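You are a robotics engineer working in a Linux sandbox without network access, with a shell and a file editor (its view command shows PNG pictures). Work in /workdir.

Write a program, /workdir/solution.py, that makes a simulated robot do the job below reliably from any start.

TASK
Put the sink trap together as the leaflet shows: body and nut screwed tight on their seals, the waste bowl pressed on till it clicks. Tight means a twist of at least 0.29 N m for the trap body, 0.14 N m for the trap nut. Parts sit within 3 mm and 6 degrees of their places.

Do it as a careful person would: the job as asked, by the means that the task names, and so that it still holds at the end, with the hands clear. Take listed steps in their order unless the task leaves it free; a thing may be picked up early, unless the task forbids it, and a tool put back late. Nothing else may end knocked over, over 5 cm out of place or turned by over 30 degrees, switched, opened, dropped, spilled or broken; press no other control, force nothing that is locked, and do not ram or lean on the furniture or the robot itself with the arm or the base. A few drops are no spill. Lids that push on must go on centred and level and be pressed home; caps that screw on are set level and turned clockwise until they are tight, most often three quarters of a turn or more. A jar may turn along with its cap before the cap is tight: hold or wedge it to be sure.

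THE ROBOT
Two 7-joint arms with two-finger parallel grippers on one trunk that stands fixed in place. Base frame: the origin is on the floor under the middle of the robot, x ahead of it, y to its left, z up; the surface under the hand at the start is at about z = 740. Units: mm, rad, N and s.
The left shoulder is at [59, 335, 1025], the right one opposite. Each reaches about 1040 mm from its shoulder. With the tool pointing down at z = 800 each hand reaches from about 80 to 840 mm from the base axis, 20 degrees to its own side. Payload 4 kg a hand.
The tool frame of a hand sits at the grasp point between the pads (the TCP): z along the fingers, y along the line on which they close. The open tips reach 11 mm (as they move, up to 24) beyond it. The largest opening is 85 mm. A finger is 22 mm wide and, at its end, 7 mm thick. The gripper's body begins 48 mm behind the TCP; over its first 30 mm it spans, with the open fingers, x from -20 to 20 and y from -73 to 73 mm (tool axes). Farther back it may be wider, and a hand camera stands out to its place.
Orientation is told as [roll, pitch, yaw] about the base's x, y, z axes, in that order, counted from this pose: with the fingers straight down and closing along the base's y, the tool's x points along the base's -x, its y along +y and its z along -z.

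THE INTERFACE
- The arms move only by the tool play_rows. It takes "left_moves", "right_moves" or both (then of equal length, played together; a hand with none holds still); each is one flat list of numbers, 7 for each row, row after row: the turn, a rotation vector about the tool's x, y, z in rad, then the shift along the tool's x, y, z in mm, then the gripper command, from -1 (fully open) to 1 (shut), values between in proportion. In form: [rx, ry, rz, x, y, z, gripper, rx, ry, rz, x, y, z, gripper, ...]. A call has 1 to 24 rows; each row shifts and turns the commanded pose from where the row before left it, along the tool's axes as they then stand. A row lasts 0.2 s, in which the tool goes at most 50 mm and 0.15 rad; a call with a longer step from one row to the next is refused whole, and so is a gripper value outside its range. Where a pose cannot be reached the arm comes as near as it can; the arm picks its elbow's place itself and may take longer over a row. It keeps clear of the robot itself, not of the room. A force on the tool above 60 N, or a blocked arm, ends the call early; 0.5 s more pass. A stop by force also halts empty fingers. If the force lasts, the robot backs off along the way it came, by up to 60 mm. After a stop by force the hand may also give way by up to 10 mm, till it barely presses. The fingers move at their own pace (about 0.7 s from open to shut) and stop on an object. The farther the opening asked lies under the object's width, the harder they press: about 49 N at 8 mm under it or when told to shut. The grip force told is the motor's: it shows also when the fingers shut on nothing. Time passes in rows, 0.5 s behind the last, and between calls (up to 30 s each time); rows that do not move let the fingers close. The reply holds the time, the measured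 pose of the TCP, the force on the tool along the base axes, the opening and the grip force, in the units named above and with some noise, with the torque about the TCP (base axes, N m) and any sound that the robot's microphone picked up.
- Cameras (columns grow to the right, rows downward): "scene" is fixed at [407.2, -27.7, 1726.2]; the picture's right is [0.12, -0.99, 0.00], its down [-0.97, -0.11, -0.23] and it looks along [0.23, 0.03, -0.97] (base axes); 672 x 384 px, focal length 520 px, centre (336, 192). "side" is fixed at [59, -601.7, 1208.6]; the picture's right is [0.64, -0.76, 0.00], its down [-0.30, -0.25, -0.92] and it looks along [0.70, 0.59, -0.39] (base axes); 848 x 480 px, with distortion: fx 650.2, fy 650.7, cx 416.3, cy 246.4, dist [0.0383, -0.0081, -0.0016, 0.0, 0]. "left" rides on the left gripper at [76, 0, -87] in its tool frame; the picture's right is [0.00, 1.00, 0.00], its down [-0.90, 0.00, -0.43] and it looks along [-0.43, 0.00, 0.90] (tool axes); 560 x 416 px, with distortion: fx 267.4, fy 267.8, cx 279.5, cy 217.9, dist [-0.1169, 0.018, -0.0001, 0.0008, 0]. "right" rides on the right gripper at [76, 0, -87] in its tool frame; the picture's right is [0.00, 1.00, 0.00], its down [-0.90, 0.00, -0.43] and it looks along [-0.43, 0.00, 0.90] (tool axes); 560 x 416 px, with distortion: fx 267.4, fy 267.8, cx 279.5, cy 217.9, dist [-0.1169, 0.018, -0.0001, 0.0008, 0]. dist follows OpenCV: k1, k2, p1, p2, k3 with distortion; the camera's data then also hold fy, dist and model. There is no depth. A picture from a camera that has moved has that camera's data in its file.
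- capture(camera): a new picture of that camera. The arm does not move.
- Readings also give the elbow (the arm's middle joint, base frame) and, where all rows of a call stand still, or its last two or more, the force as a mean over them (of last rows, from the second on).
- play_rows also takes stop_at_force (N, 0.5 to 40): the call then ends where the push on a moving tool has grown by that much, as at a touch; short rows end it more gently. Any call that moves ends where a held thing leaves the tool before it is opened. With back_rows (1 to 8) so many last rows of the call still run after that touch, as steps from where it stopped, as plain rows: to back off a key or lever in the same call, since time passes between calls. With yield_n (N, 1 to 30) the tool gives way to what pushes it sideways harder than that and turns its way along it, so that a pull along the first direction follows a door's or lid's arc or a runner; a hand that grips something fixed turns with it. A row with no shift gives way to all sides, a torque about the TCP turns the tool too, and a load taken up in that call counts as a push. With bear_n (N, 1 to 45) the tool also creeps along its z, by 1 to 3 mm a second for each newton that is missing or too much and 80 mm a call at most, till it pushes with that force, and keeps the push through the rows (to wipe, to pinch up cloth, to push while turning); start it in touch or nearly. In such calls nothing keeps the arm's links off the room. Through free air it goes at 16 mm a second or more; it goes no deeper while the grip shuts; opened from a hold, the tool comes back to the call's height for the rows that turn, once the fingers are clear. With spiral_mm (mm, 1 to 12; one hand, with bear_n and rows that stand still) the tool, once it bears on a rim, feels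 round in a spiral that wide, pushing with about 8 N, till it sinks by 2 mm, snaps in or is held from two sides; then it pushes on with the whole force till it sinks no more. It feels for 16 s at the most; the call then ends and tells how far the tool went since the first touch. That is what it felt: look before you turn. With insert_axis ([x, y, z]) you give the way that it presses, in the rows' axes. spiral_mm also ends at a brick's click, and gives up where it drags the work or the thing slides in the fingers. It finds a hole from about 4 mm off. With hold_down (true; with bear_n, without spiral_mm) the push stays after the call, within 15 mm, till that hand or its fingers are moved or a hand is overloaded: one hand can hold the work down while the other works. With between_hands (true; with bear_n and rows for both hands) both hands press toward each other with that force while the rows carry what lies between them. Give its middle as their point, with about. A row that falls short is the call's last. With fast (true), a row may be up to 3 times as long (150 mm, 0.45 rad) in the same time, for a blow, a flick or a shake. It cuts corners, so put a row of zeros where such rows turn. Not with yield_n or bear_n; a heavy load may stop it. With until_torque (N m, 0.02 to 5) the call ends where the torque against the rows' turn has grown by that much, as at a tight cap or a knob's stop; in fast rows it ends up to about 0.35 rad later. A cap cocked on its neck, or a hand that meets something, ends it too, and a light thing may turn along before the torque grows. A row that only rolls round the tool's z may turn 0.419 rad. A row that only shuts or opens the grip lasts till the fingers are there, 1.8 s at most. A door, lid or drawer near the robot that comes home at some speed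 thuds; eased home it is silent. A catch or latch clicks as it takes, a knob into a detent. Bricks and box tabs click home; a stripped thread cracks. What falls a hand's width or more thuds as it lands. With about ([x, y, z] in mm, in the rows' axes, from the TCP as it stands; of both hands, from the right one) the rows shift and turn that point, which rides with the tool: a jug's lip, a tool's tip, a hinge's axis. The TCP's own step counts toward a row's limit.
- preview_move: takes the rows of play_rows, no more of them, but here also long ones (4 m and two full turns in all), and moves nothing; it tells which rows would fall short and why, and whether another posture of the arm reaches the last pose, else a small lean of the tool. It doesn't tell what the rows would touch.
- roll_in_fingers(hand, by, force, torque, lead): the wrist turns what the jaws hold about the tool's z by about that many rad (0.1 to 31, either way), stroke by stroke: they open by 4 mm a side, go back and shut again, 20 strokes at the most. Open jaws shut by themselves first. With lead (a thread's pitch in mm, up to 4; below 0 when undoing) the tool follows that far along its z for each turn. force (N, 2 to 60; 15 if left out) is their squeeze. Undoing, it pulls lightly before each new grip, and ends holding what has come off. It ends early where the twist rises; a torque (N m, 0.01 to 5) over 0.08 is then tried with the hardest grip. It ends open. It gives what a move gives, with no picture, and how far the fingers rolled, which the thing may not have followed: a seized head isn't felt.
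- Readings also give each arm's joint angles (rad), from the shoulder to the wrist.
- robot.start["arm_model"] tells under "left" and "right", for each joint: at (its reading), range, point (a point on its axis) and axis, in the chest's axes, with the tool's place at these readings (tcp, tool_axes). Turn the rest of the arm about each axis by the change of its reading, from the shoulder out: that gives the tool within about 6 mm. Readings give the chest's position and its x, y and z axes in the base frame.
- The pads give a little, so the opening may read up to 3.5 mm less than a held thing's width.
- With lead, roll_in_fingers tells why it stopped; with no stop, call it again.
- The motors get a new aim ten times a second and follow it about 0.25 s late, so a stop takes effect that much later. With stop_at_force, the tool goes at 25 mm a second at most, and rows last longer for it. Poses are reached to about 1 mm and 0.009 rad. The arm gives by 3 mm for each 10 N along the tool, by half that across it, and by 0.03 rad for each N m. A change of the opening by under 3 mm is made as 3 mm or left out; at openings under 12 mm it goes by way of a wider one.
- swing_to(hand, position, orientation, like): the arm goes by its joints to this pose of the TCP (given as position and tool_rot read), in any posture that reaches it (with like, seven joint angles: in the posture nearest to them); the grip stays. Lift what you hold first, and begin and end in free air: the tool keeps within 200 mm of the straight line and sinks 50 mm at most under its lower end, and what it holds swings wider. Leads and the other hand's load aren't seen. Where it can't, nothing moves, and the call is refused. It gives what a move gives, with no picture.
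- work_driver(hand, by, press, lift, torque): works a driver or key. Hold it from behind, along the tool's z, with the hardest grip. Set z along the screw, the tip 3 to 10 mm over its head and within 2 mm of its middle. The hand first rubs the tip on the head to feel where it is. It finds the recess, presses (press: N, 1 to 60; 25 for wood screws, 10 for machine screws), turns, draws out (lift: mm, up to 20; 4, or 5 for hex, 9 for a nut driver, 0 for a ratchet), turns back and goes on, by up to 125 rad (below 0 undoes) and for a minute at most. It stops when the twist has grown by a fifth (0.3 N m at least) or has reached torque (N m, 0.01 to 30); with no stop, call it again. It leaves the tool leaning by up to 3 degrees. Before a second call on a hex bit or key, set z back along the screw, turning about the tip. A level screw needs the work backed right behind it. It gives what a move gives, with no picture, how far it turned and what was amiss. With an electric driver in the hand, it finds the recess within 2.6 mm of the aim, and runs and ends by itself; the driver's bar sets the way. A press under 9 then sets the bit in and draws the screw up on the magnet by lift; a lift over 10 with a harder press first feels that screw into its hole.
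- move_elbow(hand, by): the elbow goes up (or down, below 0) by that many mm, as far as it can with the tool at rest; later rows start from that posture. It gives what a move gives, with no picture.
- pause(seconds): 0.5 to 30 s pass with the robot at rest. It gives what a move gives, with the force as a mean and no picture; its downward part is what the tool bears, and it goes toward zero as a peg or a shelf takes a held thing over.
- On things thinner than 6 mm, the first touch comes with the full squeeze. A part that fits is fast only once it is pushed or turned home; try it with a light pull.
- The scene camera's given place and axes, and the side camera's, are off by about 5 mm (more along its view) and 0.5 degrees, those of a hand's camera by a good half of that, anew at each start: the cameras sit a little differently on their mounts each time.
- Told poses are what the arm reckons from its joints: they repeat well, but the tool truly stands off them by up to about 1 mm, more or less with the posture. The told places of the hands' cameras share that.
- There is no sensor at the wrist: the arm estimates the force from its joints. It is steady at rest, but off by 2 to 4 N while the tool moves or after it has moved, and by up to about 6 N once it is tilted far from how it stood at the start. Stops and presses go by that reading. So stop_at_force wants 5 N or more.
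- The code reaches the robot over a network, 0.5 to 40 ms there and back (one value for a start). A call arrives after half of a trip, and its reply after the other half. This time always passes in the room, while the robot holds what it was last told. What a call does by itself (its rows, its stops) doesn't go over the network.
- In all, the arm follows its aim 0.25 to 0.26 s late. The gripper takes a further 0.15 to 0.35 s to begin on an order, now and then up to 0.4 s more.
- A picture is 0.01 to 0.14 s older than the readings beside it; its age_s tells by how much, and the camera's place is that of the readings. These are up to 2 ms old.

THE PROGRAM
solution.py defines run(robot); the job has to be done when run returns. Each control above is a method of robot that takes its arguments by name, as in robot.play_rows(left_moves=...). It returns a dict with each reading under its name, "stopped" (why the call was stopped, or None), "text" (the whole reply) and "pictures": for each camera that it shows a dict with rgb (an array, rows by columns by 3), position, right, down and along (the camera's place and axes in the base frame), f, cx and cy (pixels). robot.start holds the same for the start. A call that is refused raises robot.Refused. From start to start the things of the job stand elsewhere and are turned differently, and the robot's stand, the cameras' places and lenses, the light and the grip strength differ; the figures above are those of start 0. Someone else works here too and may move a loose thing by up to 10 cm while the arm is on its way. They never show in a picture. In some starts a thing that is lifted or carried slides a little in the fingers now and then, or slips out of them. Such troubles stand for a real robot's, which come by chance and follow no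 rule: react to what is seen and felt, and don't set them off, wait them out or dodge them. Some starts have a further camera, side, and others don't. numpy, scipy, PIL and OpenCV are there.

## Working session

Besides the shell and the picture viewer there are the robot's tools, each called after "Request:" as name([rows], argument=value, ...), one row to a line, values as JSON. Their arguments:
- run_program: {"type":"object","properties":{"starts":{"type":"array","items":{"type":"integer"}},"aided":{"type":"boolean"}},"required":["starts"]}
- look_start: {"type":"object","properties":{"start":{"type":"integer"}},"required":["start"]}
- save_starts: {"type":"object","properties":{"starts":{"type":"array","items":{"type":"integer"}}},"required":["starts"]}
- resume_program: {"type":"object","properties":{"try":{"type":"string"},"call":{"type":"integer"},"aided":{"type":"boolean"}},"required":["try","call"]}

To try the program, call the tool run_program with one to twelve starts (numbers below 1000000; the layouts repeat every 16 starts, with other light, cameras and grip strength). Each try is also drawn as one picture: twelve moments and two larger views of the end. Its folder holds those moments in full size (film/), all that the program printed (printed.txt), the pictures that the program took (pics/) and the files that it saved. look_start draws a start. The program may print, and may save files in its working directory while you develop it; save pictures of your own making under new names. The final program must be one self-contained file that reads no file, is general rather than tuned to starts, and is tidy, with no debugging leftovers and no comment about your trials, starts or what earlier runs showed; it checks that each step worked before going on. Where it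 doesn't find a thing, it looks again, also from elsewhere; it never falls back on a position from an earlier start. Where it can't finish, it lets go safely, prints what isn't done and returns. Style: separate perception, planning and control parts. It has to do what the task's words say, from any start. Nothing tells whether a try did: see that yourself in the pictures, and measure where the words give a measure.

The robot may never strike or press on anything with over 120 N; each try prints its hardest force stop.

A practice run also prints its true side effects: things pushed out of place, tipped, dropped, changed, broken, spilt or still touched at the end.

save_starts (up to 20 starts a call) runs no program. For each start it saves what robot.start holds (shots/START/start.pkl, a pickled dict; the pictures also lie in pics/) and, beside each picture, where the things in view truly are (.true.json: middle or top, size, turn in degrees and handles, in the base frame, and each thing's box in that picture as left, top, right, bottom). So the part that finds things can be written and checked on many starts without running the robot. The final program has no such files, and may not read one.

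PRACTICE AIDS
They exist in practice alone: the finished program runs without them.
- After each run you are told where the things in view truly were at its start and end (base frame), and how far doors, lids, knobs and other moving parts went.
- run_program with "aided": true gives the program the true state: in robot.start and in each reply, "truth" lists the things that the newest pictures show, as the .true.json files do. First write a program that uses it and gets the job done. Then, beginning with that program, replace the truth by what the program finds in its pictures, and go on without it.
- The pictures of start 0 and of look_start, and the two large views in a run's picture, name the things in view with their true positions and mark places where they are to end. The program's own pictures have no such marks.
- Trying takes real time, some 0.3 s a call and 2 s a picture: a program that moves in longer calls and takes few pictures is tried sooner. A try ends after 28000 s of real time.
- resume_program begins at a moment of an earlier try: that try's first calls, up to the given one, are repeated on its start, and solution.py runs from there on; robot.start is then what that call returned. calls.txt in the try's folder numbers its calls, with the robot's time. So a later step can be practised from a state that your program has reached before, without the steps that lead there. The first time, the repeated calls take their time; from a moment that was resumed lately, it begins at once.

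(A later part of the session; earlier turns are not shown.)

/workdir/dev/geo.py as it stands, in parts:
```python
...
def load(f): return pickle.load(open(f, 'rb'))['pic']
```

Request:
run_program(starts=[3,0,7,9,11,15], aided=true)

```text
start 3: the program ran to its end; ended at 107 s after 95 calls; force stops 0; side effects: none; picture: runs/013_start3/film.png
truly, at the start (base frame, mm): trap cup middle [625.0, 40.0, 767.0], turned 70.0 degrees; cup seal middle [587.0, 227.0, 754.0], turned -90.0 degrees; dip pipe middle [687.0, 213.0, 794.0], turned -90.0 degrees; pipe seal middle [587.0, 323.0, 755.0], turned -90.0 degrees; waste strainer middle [683.0, -129.0, 752.0], turned -90.0 degrees; waste stopper middle [587.0, -223.0, 760.0], turned -90.0 degrees; trap body middle [679.0, 308.0, 781.0], turned -90.0 degrees; trap nut middle [587.0, -127.0, 755.0], turned -90.0 degrees; waste bowl middle [683.0, -221.0, 765.0], turned -90.0 degrees; parts tray middle [635.0, -175.0, 746.0], turned -90.0 degrees; parts tray middle [635.0, 275.0, 746.0], turned -90.0 degrees; leaflet middle [889.0, -25.0, 873.0], turned -78.0 degrees
truly, at the end (base frame, mm): trap cup middle [420.0, 1.0, 767.0], turned 70.0 degrees; cup seal middle [587.0, 227.0, 754.0], turned -90.0 degrees; dip pipe middle [687.0, 213.0, 794.0], turned -90.0 degrees; pipe seal middle [587.0, 323.0, 755.0], turned -90.0 degrees; waste strainer middle [683.0, -129.0, 752.0], turned -90.0 degrees; waste stopper middle [587.0, -223.0, 760.0], turned -90.0 degrees; trap body middle [679.0, 308.0, 781.0], turned -90.0 degrees; trap nut middle [587.0, -127.0, 755.0], turned -90.0 degrees; waste bowl middle [683.0, -221.0, 765.0], turned -90.0 degrees; parts tray middle [635.0, 275.0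, 746.0], turned -90.0 degrees; parts tray middle [635.0, -175.0, 746.0], turned -90.0 degrees; drying peg middle [355.0, -261.0, 550.0], turned -90.0 degrees; measuring cap middle [368.0, -351.0, 515.0], turned -90.0 degrees
grip left t 16.3 p [624.8, 39.7, 785.3] [-0.002, 0.0, -0.005] F [-1.0, 0.7, 0.3] T [-0.17, -0.17, 0.01] gap 58.1 46.1  
grip left t 21.6 p [419.4, 1.0, 785.4] [-0.002, -0.003, -0.005] F [0.1, -0.4, -1.1] T [-0.02, 0.06, 0.1] gap 84.7 0.0

start 0: the program ran to its end; ended at 111 s after 95 calls; force stops 0; side effects: none; picture: runs/013_start0/film.png
truly, at the start (base frame, mm): trap cup middle [624.0, -96.0, 767.0], turned -7.0 degrees; cup seal middle [598.0, 141.0, 754.0], turned -92.0 degrees; dip pipe middle [697.0, 123.0, 794.0], turned -92.0 degrees; pipe seal middle [602.0, 237.0, 755.0], turned -92.0 degrees; waste strainer middle [702.0, -248.0, 752.0], turned -96.0 degrees; waste stopper middle [597.0, -332.0, 760.0], turned -96.0 degrees; trap body middle [693.0, 217.0, 781.0], turned -92.0 degrees; trap nut middle [607.0, -236.0, 755.0], turned -96.0 degrees; waste bowl middle [693.0, -339.0, 765.0], turned -96.0 degrees; parts tray middle [648.0, 187.0, 746.0], turned -92.0 degrees; parts tray middle [650.0, -289.0, 746.0], turned -96.0 degrees
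truly, at the end (base frame, mm): trap cup middle [420.0, 0.0, 767.0], turned -7.0 degrees; cup seal middle [598.0, 141.0, 754.0], turned -92.0 degrees; dip pipe middle [697.0, 123.0, 794.0], turned -92.0 degrees; pipe seal middle [602.0, 237.0, 755.0], turned -92.0 degrees; waste strainer middle [702.0, -248.0, 752.0], turned -96.0 degrees; waste stopper middle [597.0, -332.0, 760.0], turned -96.0 degrees; trap body middle [693.0, 217.0, 781.0], turned -92.0 degrees; trap nut middle [607.0, -236.0, 755.0], turned -96.0 degrees; waste bowl middle [693.0, -339.0, 765.0], turned -96.0 degrees; parts tray middle [650.0, -289.0, 746.0], turned -96.0 degrees; parts tray middle [648.0, 187.0, 746.0], turned -92.0 degrees
grip right t 17.0 p [624.9, -96.4, 785.2] [0.002, -0.002, -0.006] F [-0.6, -0.3, 0.4] T [-0.06, -0.06, -0.06] gap 57.6 48.6  
grip right t 23.2 p [421.1, 0.2, 784.9] [0.004, 0.0, -0.006] F [-1.6, 0.2, -0.1] T [-0.06, -0.31, -0.03] gap 85.3 0.0

start 7: the program ran to its end; ended at 108 s after 95 calls; force stops 0; side effects: none; picture: runs/013_start7/film.png
truly, at the start (base frame, mm): trap cup middle [543.0, 25.0, 767.0], turned -78.0 degrees; cup seal middle [598.0, 173.0, 754.0], turned -105.0 degrees; dip pipe middle [691.0, 134.0, 794.0], turned -105.0 degrees; pipe seal middle [622.0, 266.0, 755.0], turned -105.0 degrees; waste strainer middle [683.0, -179.0, 752.0], turned -90.0 degrees; waste stopper middle [587.0, -273.0, 760.0], turned -90.0 degrees; trap body middle [707.0, 228.0, 781.0], turned -105.0 degrees; trap nut middle [587.0, -177.0, 755.0], turned -90.0 degrees; waste bowl middle [683.0, -271.0, 765.0], turned -90.0 degrees; parts tray middle [656.0, 208.0, 746.0], turned -105.0 degrees; parts tray middle [635.0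, -225.0, 746.0], turned -90.0 degrees
truly, at the end (base frame, mm): trap cup middle [420.0, -1.0, 767.0], turned -78.0 degrees; cup seal middle [598.0, 173.0, 754.0], turned -105.0 degrees; dip pipe middle [691.0, 134.0, 794.0], turned -105.0 degrees; pipe seal middle [622.0, 266.0, 755.0], turned -105.0 degrees; waste strainer middle [683.0, -179.0, 752.0], turned -90.0 degrees; waste stopper middle [587.0, -273.0, 760.0], turned -90.0 degrees; trap body middle [707.0, 228.0, 781.0], turned -105.0 degrees; trap nut middle [614.0, -192.0, 755.0], turned -90.0 degrees; waste bowl middle [683.0, -271.0, 765.0], turned -90.0 degrees; parts tray middle [635.0, -225.0, 746.0], turned -90.0 degrees; parts tray middle [656.0, 208.0, 746.0], turned -105.0 degrees
grip left t 16.6 p [542.4, 24.9, 785.2] [0.0, 0.0, 0.0] F [2.2, 0.6, -0.5] T [-0.17, 0.13, -0.01] gap 56.8 38.6  
grip left t 21.6 p [420.1, -0.1, 785.7] [0.002, -0.002, 0.0] F [1.1, -0.2, -0.1] T [0.01, 0.06, 0.09] gap 85.3 0.1

start 9: the program ran to its end; ended at 107 s after 95 calls; force stops 0; side effects: none; picture: runs/013_start9/film.png
truly, at the start (base frame, mm): trap cup middle [587.0, 72.0, 767.0], turned 73.0 degrees; cup seal middle [547.0, 267.0, 754.0], turned -77.0 degrees; dip pipe middle [648.0, 276.0, 794.0], turned -77.0 degrees; pipe seal middle [526.0, 361.0, 755.0], turned -77.0 degrees; waste strainer middle [636.0, -116.0, 752.0], turned -97.0 degrees; waste stopper middle [529.0, -197.0, 760.0], turned -97.0 degrees; trap body middle [619.0, 366.0, 781.0], turned -77.0 degrees; trap nut middle [541.0, -102.0, 755.0], turned -97.0 degrees; waste bowl middle [625.0, -207.0, 765.0], turned -97.0 degrees; parts tray middle [583.0, 325.0, 746.0], turned -77.0 degrees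; parts tray middle [583.0, -156.0, 746.0], turned -97.0 degrees; leaflet middle [848.0, 158.0, 873.0], turned -83.0 degrees
truly, at the end (base frame, mm): trap cup middle [420.0, 0.0, 767.0], turned 74.0 degrees; cup seal middle [547.0, 267.0, 754.0], turned -77.0 degrees; dip pipe middle [648.0, 276.0, 794.0], turned -77.0 degrees; pipe seal middle [526.0, 361.0, 755.0], turned -77.0 degrees; waste strainer middle [636.0, -116.0, 752.0], turned -97.0 degrees; waste stopper middle [529.0, -197.0, 760.0], turned -97.0 degrees; trap body middle [619.0, 366.0, 781.0], turned -77.0 degrees; trap nut middle [541.0, -102.0, 755.0], turned -97.0 degrees; waste bowl middle [625.0, -207.0, 765.0], turned -97.0 degrees; parts tray middle [583.0, 325.0, 746.0], turned -77.0 degrees; parts tray middle [583.0, -156.0, 746.0], turned -97.0 degrees; leaflet middle [848.0, 158.0, 873.0], turned -83.0 degrees
grip left t 18.2 p [586.4, 71.9, 784.3] [-0.002, 0.0, 0.0] F [1.6, 0.4, 0.4] T [-0.11, 0.17, -0.01] gap 57.7 36.4  
grip left t 23.6 p [419.3, -0.2, 784.2] [0.004, 0.002, 0.0] F [0.6, 0.2, 2.1] T [-0.03, 0.01, 0.09] gap 85.3 0.1

start 11: the program ran to its end; ended at 108 s after 95 calls; force stops 0; side effects: none; picture: runs/013_start11/film.png
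truly, at the start (base frame, mm): trap cup middle [652.0, 49.0, 767.0], turned -21.0 degrees; cup seal middle [647.0, 170.0, 754.0], turned -95.0 degrees; dip pipe middle [745.0, 147.0, 794.0], turned -95.0 degrees; pipe seal middle [655.0, 265.0, 755.0], turned -95.0 degrees; waste strainer middle [738.0, -168.0, 752.0], turned -84.0 degrees; waste stopper middle [651.0, -271.0, 760.0], turned -84.0 degrees; trap body middle [746.0, 242.0, 781.0], turned -95.0 degrees; trap nut middle [642.0, -175.0, 755.0], turned -84.0 degrees; waste bowl middle [747.0, -259.0, 765.0], turned -84.0 degrees; parts tray middle [699.0, 213.0, 746.0], turned -95.0 degrees
truly, at the end (base frame, mm): trap cup middle [420.0, -1.0, 767.0], turned -21.0 degrees; cup seal middle [647.0, 170.0, 754.0], turned -95.0 degrees; dip pipe middle [745.0, 147.0, 794.0], turned -95.0 degrees; pipe seal middle [655.0, 265.0, 755.0], turned -95.0 degrees; waste strainer middle [738.0, -168.0, 752.0], turned -84.0 degrees; waste stopper middle [651.0, -271.0, 760.0], turned -84.0 degrees; trap body middle [746.0, 242.0, 781.0], turned -95.0 degrees; trap nut middle [642.0, -175.0, 755.0], turned -84.0 degrees; waste bowl middle [747.0, -259.0, 765.0], turned -84.0 degrees; parts tray middle [694.0, -218.0, 746.0], turned -84.0 degrees; parts tray middle [699.0, 213.0, 746.0], turned -95.0 degrees
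grip left t 17.1 p [652.5, 49.4, 785.6] [0.0, -0.002, 0.002] F [-0.4, 0.6, 2.8] T [-0.16, 0.06, 0.02] gap 58.0 36.3  
grip left t 22.9 p [420.7, -1.0, 784.4] [0.002, 0.0, 0.002] F [-0.1, 0.1, -0.5] T [0.02, -0.01, 0.06] gap 84.8 0.1

start 15: the program ran to its end; ended at 105 s after 95 calls; force stops 0; side effects: none; picture: runs/013_start15/film.png
truly, at the start (base frame, mm): trap cup middle [616.0, -132.0, 767.0], turned 102.0 degrees; cup seal middle [538.0, 93.0, 754.0], turned -109.0 degrees; dip pipe middle [628.0, 47.0, 794.0], turned -109.0 degrees; pipe seal middle [569.0, 183.0, 755.0], turned -109.0 degrees; waste strainer middle [642.0, -299.0, 752.0], turned -85.0 degrees; waste stopper middle [553.0, -401.0, 760.0], turned -85.0 degrees; trap body middle [651.0, 139.0, 781.0], turned -109.0 degrees; trap nut middle [546.0, -305.0, 755.0], turned -85.0 degrees; waste bowl middle [649.0, -391.0, 765.0], turned -85.0 degrees; parts tray middle [597.0, -349.0, 746.0], turned -85.0 degrees; parts tray middle [599.0, 123.0, 746.0], turned -109.0 degrees
truly, at the end (base frame, mm): trap cup middle [420.0, 0.0, 767.0], turned 102.0 degrees; cup seal middle [538.0, 93.0, 754.0], turned -109.0 degrees; dip pipe middle [628.0, 47.0, 794.0], turned -109.0 degrees; pipe seal middle [569.0, 183.0, 755.0], turned -109.0 degrees; waste strainer middle [642.0, -299.0, 752.0], turned -85.0 degrees; waste stopper middle [553.0, -401.0, 760.0], turned -85.0 degrees; trap body middle [651.0, 139.0, 781.0], turned -109.0 degrees; trap nut middle [546.0, -305.0, 755.0], turned -85.0 degrees; waste bowl middle [649.0, -391.0, 765.0], turned -85.0 degrees; parts tray middle [597.0, -349.0, 746.0], turned -85.0 degrees; parts tray middle [599.0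, 123.0, 746.0], turned -109.0 degrees
grip right t 17.1 p [616.5, -131.6, 784.9] [0.002, 0.0, -0.002] F [0.1, -1.1, 0.6] T [0.16, 0.06, -0.06] gap 57.3 46.4  
grip right t 22.8 p [419.7, -0.5, 785.2] [0.003, 0.0, 0.006] F [0.4, 0.0, 1.7] T [-0.08, 0.03, 0.04] gap 85.2 0.0  
cal_right2 right hand out of reach, approached as far as the arm can: row 2 (row 2: joint 7 at its end (1 is at the shoulder); short by 5.0 mm and 0.122 rad)
cal_right3 right hand out of reach, approached as far as the arm can: row 1 (row 1: joint 7 at its end (1 is at the shoulder); short by 3.0 mm and 0.14 rad)
cal_right4 right hand out of reach, approached as far as the arm can: row 1 (row 1: joint 7 at its end (1 is at the shoulder); short by 7.0 mm and 0.14 rad)
cal_right5 right hand out of reach, approached as far as the arm can: row 1 (row 1: joint 7 at its end (1 is at the shoulder); short by 8.0 mm and 0.14 rad)
cal_right6 right hand out of reach, approached as far as the arm can: row 1 (row 1: joint 7 at its end (1 is at the shoulder); short by 12.0 mm and 0.122 rad)
cal_right8 right hand out of reach, approached as far as the arm can: row 4 (row 4: joint 6, 7 at its end (1 is at the shoulder); short by 13.0 mm and 0.0 rad)
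```

```bash
cd /workdir; python3 -c "
import pickle
for i in range(16):
    s=pickle.load(open(f'shots/{i}/start.pkl','rb'))
    print(i, s['left_joint angles'], s['right_joint angles'], s['left_tool_rot'], s['right_tool_rot'], s['pictures']['left']['f'], s['pictures']['right']['f'],s['pictures']['left']['rgb'].shape, s['pictures']['left']['dist'][:2])
"; cat > dev/m4.py <<'EOF'
import pickle,sys,numpy as np
from PIL import Image
rows=[]
for st in (0,7,9,11,15):
    rows.append(np.hstack([pickle.load(open(f'runs/013_start{st}/{n}.pkl','rb'))['pic']['rgb'][::-1,::-1] for n in ('sv_left1','sv_right1','cal_left0')]))
Image.fromarray(np.vstack(rows)).resize((1344,1664),Image.LANCZOS).save('view/a.png')
EOF
python3 dev/m4.py
```

```text
0 [-0.161, 0.553, -0.841, 1.34, 0.407, 1.424, 2.477] [-0.567, 0.572, -1.227, 1.531, 0.545, 1.421, 2.45] [0.0, 0.0, 0.002] [-0.002, -0.002, 0.0] 267.4 267.4 (416, 560, 3) [-0.1169  0.018 ]
1 [0.325, 0.389, -0.365, 1.281, 0.134, 1.497, 2.468] [-0.476, 0.536, -1.119, 1.468, 0.482, 1.436, 2.491] [0.0, 0.002, 0.0] [0.0, -0.002, 0.0] 267.4 267.4 (416, 560, 3) [-0.1169  0.018 ]
2 [-0.215, 0.422, -0.635, 1.538, 0.258, 1.267, 2.684] [-0.665, 0.504, -1.307, 1.405, 0.487, 1.59, 2.545] [0.0, 0.0, 0.0] [0.0, -0.002, 0.0] 267.4 267.4 (416, 560, 3) [-0.1169  0.018 ]
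3 [-0.279, 0.51, -0.866, 1.459, 0.391, 1.353, 2.532] [-0.077, 0.555, -0.721, 1.372, 0.363, 1.347, 2.496] [0.0, 0.0, 0.0] [0.001, -0.002, 0.002] 267.4 267.4 (416, 560, 3) [-0.1169  0.018 ]
4 [2.416, -0.756, 1.426, 1.473, 0.761, 1.74, 2.258] [-0.463, 0.562, -1.159, 1.435, 0.515, 1.471, 2.456] [0.0, -0.002, 0.002] [0.0, -0.004, 0.002] 267.4 267.4 (416, 560, 3) [-0.1169  0.018 ]
5 [-0.127, 0.377, -0.487, 1.515, 0.18, 1.295, 2.763] [-0.29, 0.529, -0.867, 1.515, 0.412, 1.288, 2.517] [0.0, 0.0, 0.0] [0.002, -0.002, 0.0] 267.4 267.4 (416, 560, 3) [-0.1169  0.018 ]
6 [0.295, 0.37, -0.374, 1.297, 0.133, 1.499, 2.485] [0.525, 0.559, 0.918, 1.403, -0.442, 1.393, -2.744] [0.0, 0.0, 0.0] [-0.002, -0.002, 0.003] 267.4 267.4 (416, 560, 3) [-0.1169  0.018 ]
7 [-0.038, 0.487, -0.539, 1.459, 0.255, 1.264, 2.615] [-0.295, 0.536, -0.969, 1.365, 0.436, 1.463, 2.489] [0.0, 0.0, 0.0] [0.0, 0.0, -0.002] 267.4 267.4 (416, 560, 3) [-0.1169  0.018 ]
8 [-0.159, 0.461, -0.682, 1.407, 0.29, 1.377, 2.613] [-0.677, 0.581, -1.381, 1.484, 0.569, 1.545, 2.456] [0.0, 0.0, 0.002] [-0.002, 0.002, 0.0] 267.4 267.4 (416, 560, 3) [-0.1169  0.018 ]
9 [-0.237, 0.403, -0.684, 1.442, 0.255, 1.386, 2.69] [0.028, 0.356, -0.644, 1.459, 0.213, 1.398, 2.463] [0.0, 0.0, 0.0] [0.0, 0.0, 0.0] 267.4 267.4 (416, 560, 3) [-0.1169  0.018 ]
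10 [-0.096, 0.257, -0.634, 1.534, 0.154, 1.401, 2.594] [-0.25, 0.546, -0.869, 1.471, 0.422, 1.319, 2.491] [0.0, 0.0, 0.0] [0.0, -0.002, 0.002] 267.4 267.4 (416, 560, 3) [-0.1169  0.018 ]
11 [-0.122, 0.347, -0.464, 1.454, 0.154, 1.377, 2.793] [-0.375, 0.312, -1.028, 1.464, 0.265, 1.515, 2.496] [-0.001, 0.0, 0.002] [0.0, 0.0, 0.0] 267.4 267.4 (416, 560, 3) [-0.1169  0.018 ]
12 [0.017, 0.534, -0.565, 1.375, 0.286, 1.314, 2.548] [-0.565, 0.576, -1.223, 1.532, 0.545, 1.419, 2.45] [0.0, 0.0, 0.002] [0.0, 0.002, -0.002] 267.4 267.4 (416, 560, 3) [-0.1169  0.018 ]
13 [0.063, 0.244, -0.447, 1.497, 0.105, 1.426, 2.628] [-0.511, 0.562, -1.164, 1.508, 0.518, 1.412, 2.464] [0.0, 0.002, 0.002] [0.0, 0.0, 0.0] 267.4 267.4 (416, 560, 3) [-0.1169  0.018 ]
14 [0.693, 0.572, 1.185, 1.557, -0.536, 1.377, -2.601] [-0.065, 0.546, -0.723, 1.314, 0.354, 1.41, 2.501] [0.0, 0.0, 0.0] [0.0, 0.0, 0.002] 267.4 267.4 (416, 560, 3) [-0.1169  0.018 ]
15 [0.36, 0.421, -0.351, 1.316, 0.141, 1.431, 2.438] [0.478, 0.539, 0.946, 1.415, -0.436, 1.405, -2.67] [0.0, 0.002, 0.002] [0.0, -0.002, 0.002] 267.4 267.4 (416, 560, 3) [-0.1169  0.018 ]
```

View /workdir/view/a.png

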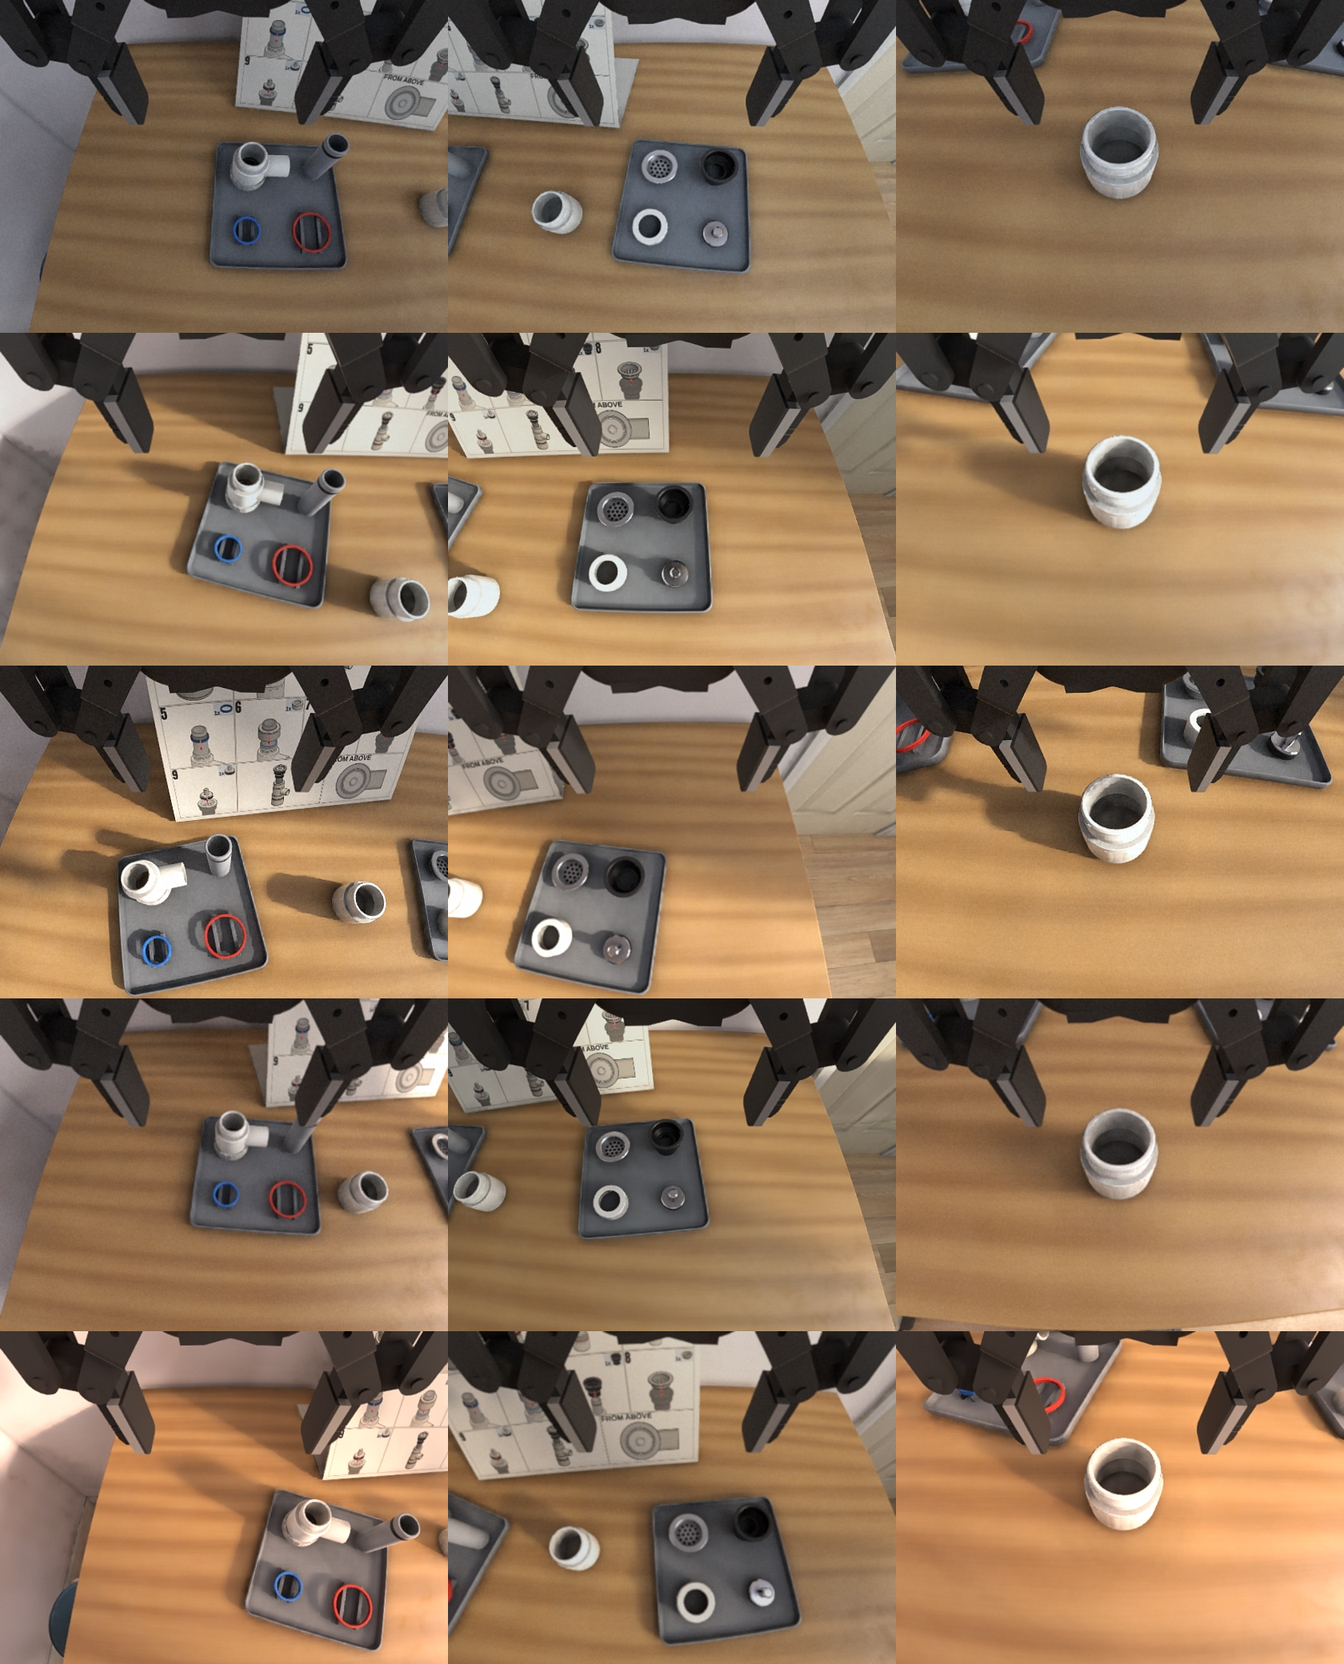

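```bash
cd /workdir; ls; ls dev runs runs/013_start3; cat dev/base.py; cat dev/geo.py; cat dev/e8.py
```

```text
dev
pics
runs
shots
solution.py
start0
view
dev:
base.py
crop.py
e1.py
e2.py
e3.py
e4.py
e5.py
e6.py
e7.py
e8.py
geo.py
last.sh
m1.py
m2.py
m3.py
m4.py
mos.py

runs:
002_start3
003_start3
004_start3
005_start3
006_start3
007_start3
008_start3
009_start3
010_start3
011_start3
012_start13
012_start5
013_start0
013_start11
013_start15
013_start3
013_start7
013_start9

runs/013_start3:
cal_left0.pkl
cal_left1.pkl
cal_left2.pkl
cal_left3.pkl
cal_left4.pkl
cal_left5.pkl
cal_left6.pkl
cal_left7.pkl
cal_left8.pkl
cal_right0.pkl
cal_right1.pkl
cal_right2.pkl
cal_right3.pkl
cal_right4.pkl
cal_right5.pkl
cal_right6.pkl
cal_right7.pkl
cal_right8.pkl
calls.txt
film
film.png
pics
pre_cup seal.pkl
pre_dip pipe.pkl
pre_pipe seal.pkl
pre_trap body.pkl
pre_trap cup.pkl
pre_trap nut.pkl
pre_waste bowl.pkl
pre_waste stopper.pkl
pre_waste strainer.pkl
printed.txt
solution.py
sv_left0.pkl
sv_left1.pkl
sv_left2.pkl
sv_right0.pkl
sv_right1.pkl
sv_right2.pkl
import numpy as np, cv2, pickle
from scipy.spatial.transform import Rotation as Rot
np.set_printoptions(suppress=True, linewidth=200)
R0 = np.diag([-1.0, 1.0, -1.0])
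def rpy_to_R(rpy): return Rot.from_euler('xyz', rpy).as_matrix() @ R0
def R_to_rpy(R): return Rot.from_matrix(R @ R0.T).as_euler('xyz')
def grip_cmd(gap): return float(np.clip(1 - 2 * gap / 85.0, -1, 1))
def down(yaw=0.0): return rpy_to_R([0, 0, yaw])
def side_R(heading, dip): return rpy_to_R([0, -(np.pi / 2 - dip), heading])
class Bot:
    def __init__(s, robot):
        s.r = robot; s.last = robot.start; s.n = 0
        s.truth = {}
        s.note(robot.start)
        s.grip = {h: (grip_cmd(s.last[h + '_finger_gap']) if s.last[h + '_grip_force'] < 5 else 1.0) for h in ('left', 'right')}
        s.cmd = {h: s.pose(h) for h in ('left', 'right')}
    def note(s, rep):
        for t in rep.get('truth') or []:
            s.truth[t['name']] = t
        if 'left_position' in rep: s.last = rep
        return rep
    def pose(s, h):
        return np.array(s.last[h + '_position'], float), rpy_to_R(s.last[h + '_tool_rot'])
    def sync(s, h): s.cmd[h] = s.pose(h)
    def rows(s, h, p1, R1, step=40.0, turn=0.14, grip=None):
        p, R = s.cmd[h]
        if grip is not None: s.grip[h] = grip
        rv = Rot.from_matrix(R.T @ R1).as_rotvec()
        n = int(max(1, np.ceil(np.linalg.norm(p1 - p) / step), np.ceil(np.linalg.norm(rv) / turn)))
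        out = []
        for i in range(n):
            Ri = R @ Rot.from_rotvec(rv * i / n).as_matrix()
            out.append(list(rv / n) + list(Ri.T @ (p1 - p) / n) + [s.grip[h]])
        return out
    def play(s, h, rows, **kw):
        rep = s.note(s.r.play_rows(**{h + '_moves': [float(x) for r in rows for x in r]}, **kw))
        p, R = s.cmd[h]
        for r in rows:
            p = p + R @ np.array(r[3:6], float); R = R @ Rot.from_rotvec(r[:3]).as_matrix()
        s.cmd[h] = (p, R)
        if rep['stopped'] or 'bear_n' in kw: s.sync(h)
        return rep
    def say(s, h, tag=''):
        r = s.last
        print(tag, h, 't', r['t'], 'p', r[h + '_position'], r[h + '_tool_rot'], 'F', r[h + '_wrist_force'], 'T', r[h + '_wrist_torque'], 'gap', r[h + '_finger_gap'], r[h + '_grip_force'], (r['stopped'] or '')[:300], extra(r))
    def move(s, h, p1, R1=None, step=40.0, turn=0.14, grip=None, quiet=False, **kw):
        p1 = np.array(p1, float)
        if R1 is None: R1 = s.cmd[h][1]
        while True:
            rows = s.rows(h, p1, R1, step, turn, grip)
            rep = s.play(h, rows[:24], **kw)
            if len(rows) <= 24 or rep['stopped']: break
        p, R = s.pose(h)
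        if not quiet: print(h, 'move', np.round(p1, 1), 'err', np.round(p - p1, 1), np.round(Rot.from_matrix(R @ R1.T).as_rotvec(), 3), 'F', rep[h + '_wrist_force'], (rep['stopped'] or '')[:200], extra(rep))
        return rep
    def fine(s, h, p1, R1=None):
        if R1 is None: R1 = s.cmd[h][1]
        s.move(h, p1, R1, quiet=True)
        p, R = s.pose(h)
        if np.linalg.norm(p - p1) > 1.2 or Rot.from_matrix(R @ R1.T).magnitude() > 0.012: s.sync(h)
        return s.move(h, p1, R1)
    def set_grip(s, h, g):
        s.grip[h] = g
        rep = s.play(h, [[0] * 6 + [g]])
        s.say(h, 'grip')
        return rep
    def snap(s, cam, name):
        rep = s.note(s.r.capture(camera=cam))
        pic = rep['pictures'][cam]
        pickle.dump({'pic': pic, 'rep': {k: v for k, v in rep.items() if k != 'pictures'}}, open(f'{name}.pkl', 'wb'))
        cv2.imwrite(f'{name}.png', pic['rgb'][:, :, ::-1])
        return pic
    def tr(s, *names):
        for n in names:
            t = s.truth.get(n)
            if t: print('   truth', n, t['centre'], 'yaw', t['yaw'], 'tilt', t['tilt'], t['foot_top_z'], {k: v for k, v in t.items() if k not in ('name', 'centre', 'yaw', 'tilt', 'foot_top_z', 'size', 'box')})
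def extra(r):
    return ' | '.join(l for l in r['text'].split('\n') if not l.startswith(('t:', 'left_', 'right_', 'chest', 'stopped', 'left joints', 'right joints')))
def cam_pose(target, dist, R):
    along = R @ np.array([-0.43, 0, 0.903])
    return np.array(target, float) - dist * along - R @ np.array([76, 0, -87.0])
def lift(b, h, dz, grip=None, step=15):
    p, R = b.cmd[h]
    b.move(h, p + [0, 0, dz], R, step=step, grip=grip, quiet=True)
    b.sync(h)
def still(b, h, n): return [[0] * 6 + [b.grip[h]]] * n
import numpy as np, cv2, pickle
def project(pic, P):
    d = np.asarray(P, float) - np.asarray(pic['position'])
    z = d @ np.asarray(pic['along']); x = d @ np.asarray(pic['right']) / z; y = d @ np.asarray(pic['down']) / z
    if 'dist' in pic:
        k1, k2, p1, p2, k3 = pic['dist']; r2 = x * x + y * y
        g = 1 + r2 * (k1 + r2 * (k2 + r2 * k3))
        x, y = x * g + 2 * p1 * x * y + p2 * (r2 + 2 * x * x), y * g + p1 * (r2 + 2 * y * y) + 2 * p2 * x * y
    return np.stack([pic['cx'] + pic['f'] * x, pic['cy'] + pic.get('fy', pic['f']) * y], -1)
def plane_view(pic, o, u, v, ur, vr, s=6, gamma=1.0, grid=10):
    U, V = np.meshgrid(np.arange(ur[0], ur[1], 1 / s), np.arange(vr[1], vr[0], -1 / s))
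    P = np.asarray(o, float) + U[..., None] * np.asarray(u) + V[..., None] * np.asarray(v)
    px = project(pic, P).astype(np.float32)
    im = cv2.remap(pic['rgb'], px[..., 0], px[..., 1], cv2.INTER_CUBIC)
    im = (255 * (im / 255.) ** gamma).astype(np.uint8)
    if grid:
        ov = im.copy()
        for a in range(int(np.ceil(ur[0] / grid)) * grid, int(ur[1]), grid):
            x = int(round((a - ur[0]) * s)); cv2.line(ov, (x, 0), (x, im.shape[0]), (0, 255, 0), 1); cv2.putText(im, str(a), (x + 1, 10), 0, 0.35, (255, 255, 0), 1); cv2.putText(ov, str(a), (x + 1, 10), 0, 0.35, (255, 255, 0), 1)
        for a in range(int(np.ceil(vr[0] / grid)) * grid, int(vr[1]), grid):
            y = int(round((vr[1] - a) * s)); cv2.line(ov, (0, y), (im.shape[1], y), (0, 255, 0), 1); cv2.putText(im, str(a), (1, y - 1), 0, 0.35, (255, 255, 0), 1); cv2.putText(ov, str(a), (1, y - 1), 0, 0.35, (255, 255, 0), 1)
        im = cv2.addWeighted(im, 0.75, ov, 0.25, 0)
    return im
def load(f): return pickle.load(open(f, 'rb'))['pic']
def run(robot):
    b = Bot(robot)
    def look(h, p, R, name):
        b.sync(h)
        while True:
            rows = b.rows(h, np.array(p, float), R)
            if len(rows) <= 23: break
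            b.play(h, rows[:23])
        rep = b.play(h, rows + still(b, h, 1))
        if 'out of reach' in rep['text']: print(name, extra(rep))
        pic = b.note(robot.capture(camera=h))['pictures'][h]
        pickle.dump({'pic': pic, 'p': b.pose(h)[0], 'R': b.pose(h)[1], 'gap': b.last[h + '_finger_gap'], 'truth': dict(b.truth)}, open(f'{name}.pkl', 'wb'))
    for h, s in (('left', 1), ('right', -1)):
        look(h, [520, 120 * s, 990], down(0), f'sv_{h}0')
        look(h, [640, 270 * s, 990], down(0), f'sv_{h}1')
        look(h, [450, 330 * s, 960], down(0), f'sv_{h}2')
    c = b.truth['trap cup']['centre']
    h = 'left' if c[1] > 0 else 'right'; s = 1 if h == 'left' else -1
    b.move(h, [c[0], c[1], 900], quiet=True); look(h, [c[0], c[1], 840], down(0), 'pre_trap cup')
    b.move(h, [c[0], c[1], 785], quiet=True); b.set_grip(h, 1)
    b.move(h, [c[0], c[1], 810], quiet=True); b.move(h, [420, 0, 810], step=25, quiet=True); b.move(h, [420, 0, 785], step=10, quiet=True); b.set_grip(h, -1)
    b.move(h, [420, 0, 900], quiet=True); b.move(h, [450, 330 * s, 960], quiet=True)
    for h, s, names in (('left', 1, ['cup seal', 'pipe seal', 'trap body', 'dip pipe']), ('right', -1, ['trap nut', 'waste stopper', 'waste bowl', 'waste strainer'])):
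        b.move(h, [420, 0, 930], quiet=True)
        for k, (dx, dy, z, yaw) in enumerate(((0, 0, 830, 0), (76, 0, 830, 0), (0, 0, 830, 1.57), (0, 0, 830, 3.14), (-76, 0, 830, 3.14), (-60, 90, 920, 3.14), (60, 90, 920, 1.57), (60, -90, 920, 0), (60, 90, 920, 0))):
            look(h, [420 + dx, dy, z], down(s * yaw), f'cal_{h}{k}')
        for n in names:
            t = b.truth[n]; c = t['centre']
            b.move(h, [c[0], c[1], 890], quiet=True)
            look(h, [c[0], c[1], max(t['foot_top_z'][1] + 30, 800)], down(0), 'pre_' + n)
            b.move(h, [c[0], c[1], 890], quiet=True)
        b.move(h, [450, 330 * s, 960], quiet=True)
```

```bash
cd /workdir; cat shots/0/pics/000_scene.true.json 2>/dev/null | head -100; ls shots/0 shots/0/pics; cat dev/mos.py dev/crop.py dev/last.sh
```

```text
{"time_s": 0.0, "things": [{"name": "trap cup", "centre": [624.0, -96.0, 767.0], "size": [58.0, 58.0, 54.0], "yaw": -7.0, "tilt": 0, "foot_top_z": [740.0, 794.0], "box": [376, 187, 408, 221]}, {"name": "cup seal", "centre": [598.0, 141.0, 754.0], "size": [58.0, 58.0, 5.0], "yaw": -92.0, "tilt": 0, "foot_top_z": [752.0, 757.0], "box": [251, 189, 282, 219]}, {"name": "dip pipe", "centre": [697.0, 123.0, 794.0], "size": [32.0, 32.0, 100.0], "yaw": -92.0, "tilt": 0, "foot_top_z": [744.0, 844.0], "box": [269, 133, 292, 165]}, {"name": "pipe seal", "centre": [602.0, 237.0, 755.0], "size": [40.0, 40.0, 6.0], "yaw": -92.0, "tilt": 0, "foot_top_z": [752.0, 758.0], "box": [211, 187, 228, 202]}, {"name": "waste strainer", "centre": [702.0, -248.0, 752.0], "size": [59.0, 59.0, 17.0], "yaw": -96.0, "tilt": 0, "foot_top_z": [744.0, 761.0], "box": [458, 159, 488, 188]}, {"name": "waste stopper", "centre": [597.0, -332.0, 760.0], "size": [39.0, 39.0, 32.0], "yaw": -96.0, "tilt": 0, "foot_top_z":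 [744.0, 776.0], "box": [502, 222, 524, 243]}, {"name": "trap body", "centre": [693.0, 217.0, 781.0], "size": [85.0, 58.0, 74.0], "yaw": -92.0, "tilt": 0, "foot_top_z": [744.0, 818.0], "box": [210, 132, 256, 168]}, {"name": "trap nut", "centre": [607.0, -236.0, 755.0], "size": [50.0, 50.0, 22.0], "yaw": -96.0, "tilt": 0, "foot_top_z": [744.0, 766.0], "box": [449, 208, 478, 235]}, {"name": "waste bowl", "centre": [693.0, -339.0, 765.0], "size": [58.0, 58.0, 42.0], "yaw": -96.0, "tilt": 0, "foot_top_z": [744.0, 786.0], "box": [508, 165, 541, 195]}, {"name": "parts tray", "centre": [648.0, 187.0, 746.0], "size": [200.0, 200.0, 12.0], "yaw": -92.0, "tilt": 0, "foot_top_z": [740.0, 752.0], "box": [200, 123, 306, 235]}, {"name": "parts tray", "centre": [650.0, -289.0, 746.0], "size": [200.0, 200.0, 12.0], "yaw": -96.0, "tilt": 0, "foot_top_z": [740.0, 752.0], "box": [432, 145, 549, 261]}]}shots/0:
pics
start.pkl

shots/0/pics:
000_left.json
000_left.png
000_left.true.json
000_right.json
000_right.png
000_right.true.json
000_scene.json
000_scene.png
000_scene.true.json
000_side.json
000_side.png
000_side.true.json
import sys
from PIL import Image
out=sys.argv[1]; cols=int(sys.argv[2]); sc=float(sys.argv[3]); files=sys.argv[4:]
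rot = False
if files[0]=='-r': rot=True; files=files[1:]
ims=[Image.open(f).convert('RGB') for f in files]
if rot: ims=[i.rotate(180) for i in ims]
ims=[i.resize((int(i.width*sc),int(i.height*sc)),Image.LANCZOS) for i in ims]
w=max(i.width for i in ims); h=max(i.height for i in ims)
W=Image.new('RGB',(w*cols,h*((len(ims)+cols-1)//cols)))
for k,i in enumerate(ims): W.paste(i,((k%cols)*w,(k//cols)*h))
W.save(out)
import sys
from PIL import Image
cols=int(sys.argv[1]); box=tuple(map(int,sys.argv[2].split(','))); sc=float(sys.argv[3])
ims=[Image.open(f).convert('RGB').rotate(180).crop(box) for f in sys.argv[4:]]
w,h=int(ims[0].width*sc),int(ims[0].height*sc)
W=Image.new('RGB',(w*cols,h*((len(ims)+cols-1)//cols)))
for k,i in enumerate(ims): W.paste(i.resize((w,h),Image.LANCZOS),((k%cols)*w,(k//cols)*h))
W.save('/workdir/view/a.png')
#!/bin/bash
d=$(ls -d /workdir/runs/* | tail -1); echo $d; cut -c1-${1:-260} $d/printed.txt; tail -1 $d/calls.txt
```

View /workdir/start0/pics/000_side.png

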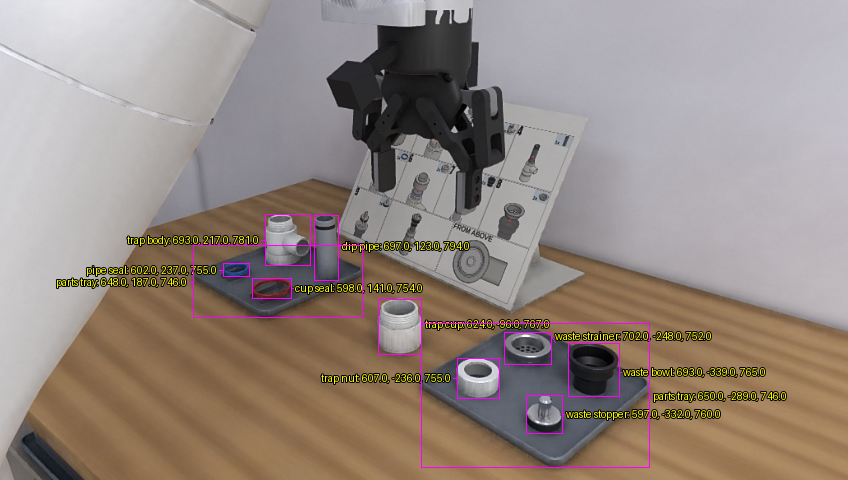

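```bash
cd /workdir; python -c "
import pickle,cv2,numpy as np
names=['trap cup','cup seal','pipe seal','trap body','dip pipe','trap nut','waste stopper','waste bowl','waste strainer']
ims=[pickle.load(open(f'runs/013_start3/pre_{n}.pkl','rb'))['pic']['rgb'][::-1,::-1,::-1] for n in names]
cv2.imwrite('view/a.png',np.vstack([np.hstack(ims[i*3:i*3+3]) for i in range(3)]))
d=pickle.load(open('runs/013_start3/pre_trap cup.pkl','rb'))
print({k:v for k,v in d['pic'].items() if k!='rgb'})
"; cat runs/013_start3/calls.txt | tail -5
```

```text
{'position': array([548.6,  39.7, 926.4]), 'right': array([-8.e-04,  1.e+00, -4.e-04]), 'down': array([9.024e-01, 9.000e-04, 4.309e-01]), 'along': array([ 4.309e-01,  1.000e-04, -9.024e-01]), 'f': 267.4, 'cx': 279.5, 'cy': 217.9, 'fy': 267.8, 'dist': array([-1.169e-01,  1.800e-02, -1.000e-04,  8.000e-04,  0.000e+00]), 'model': 'radial', 'age_s': 0.036}
91 100.9 s play_rows
92 103.0 s play_rows
93 103.0 s capture
94 104.9 s play_rows
95 107.2 s play_rows
```

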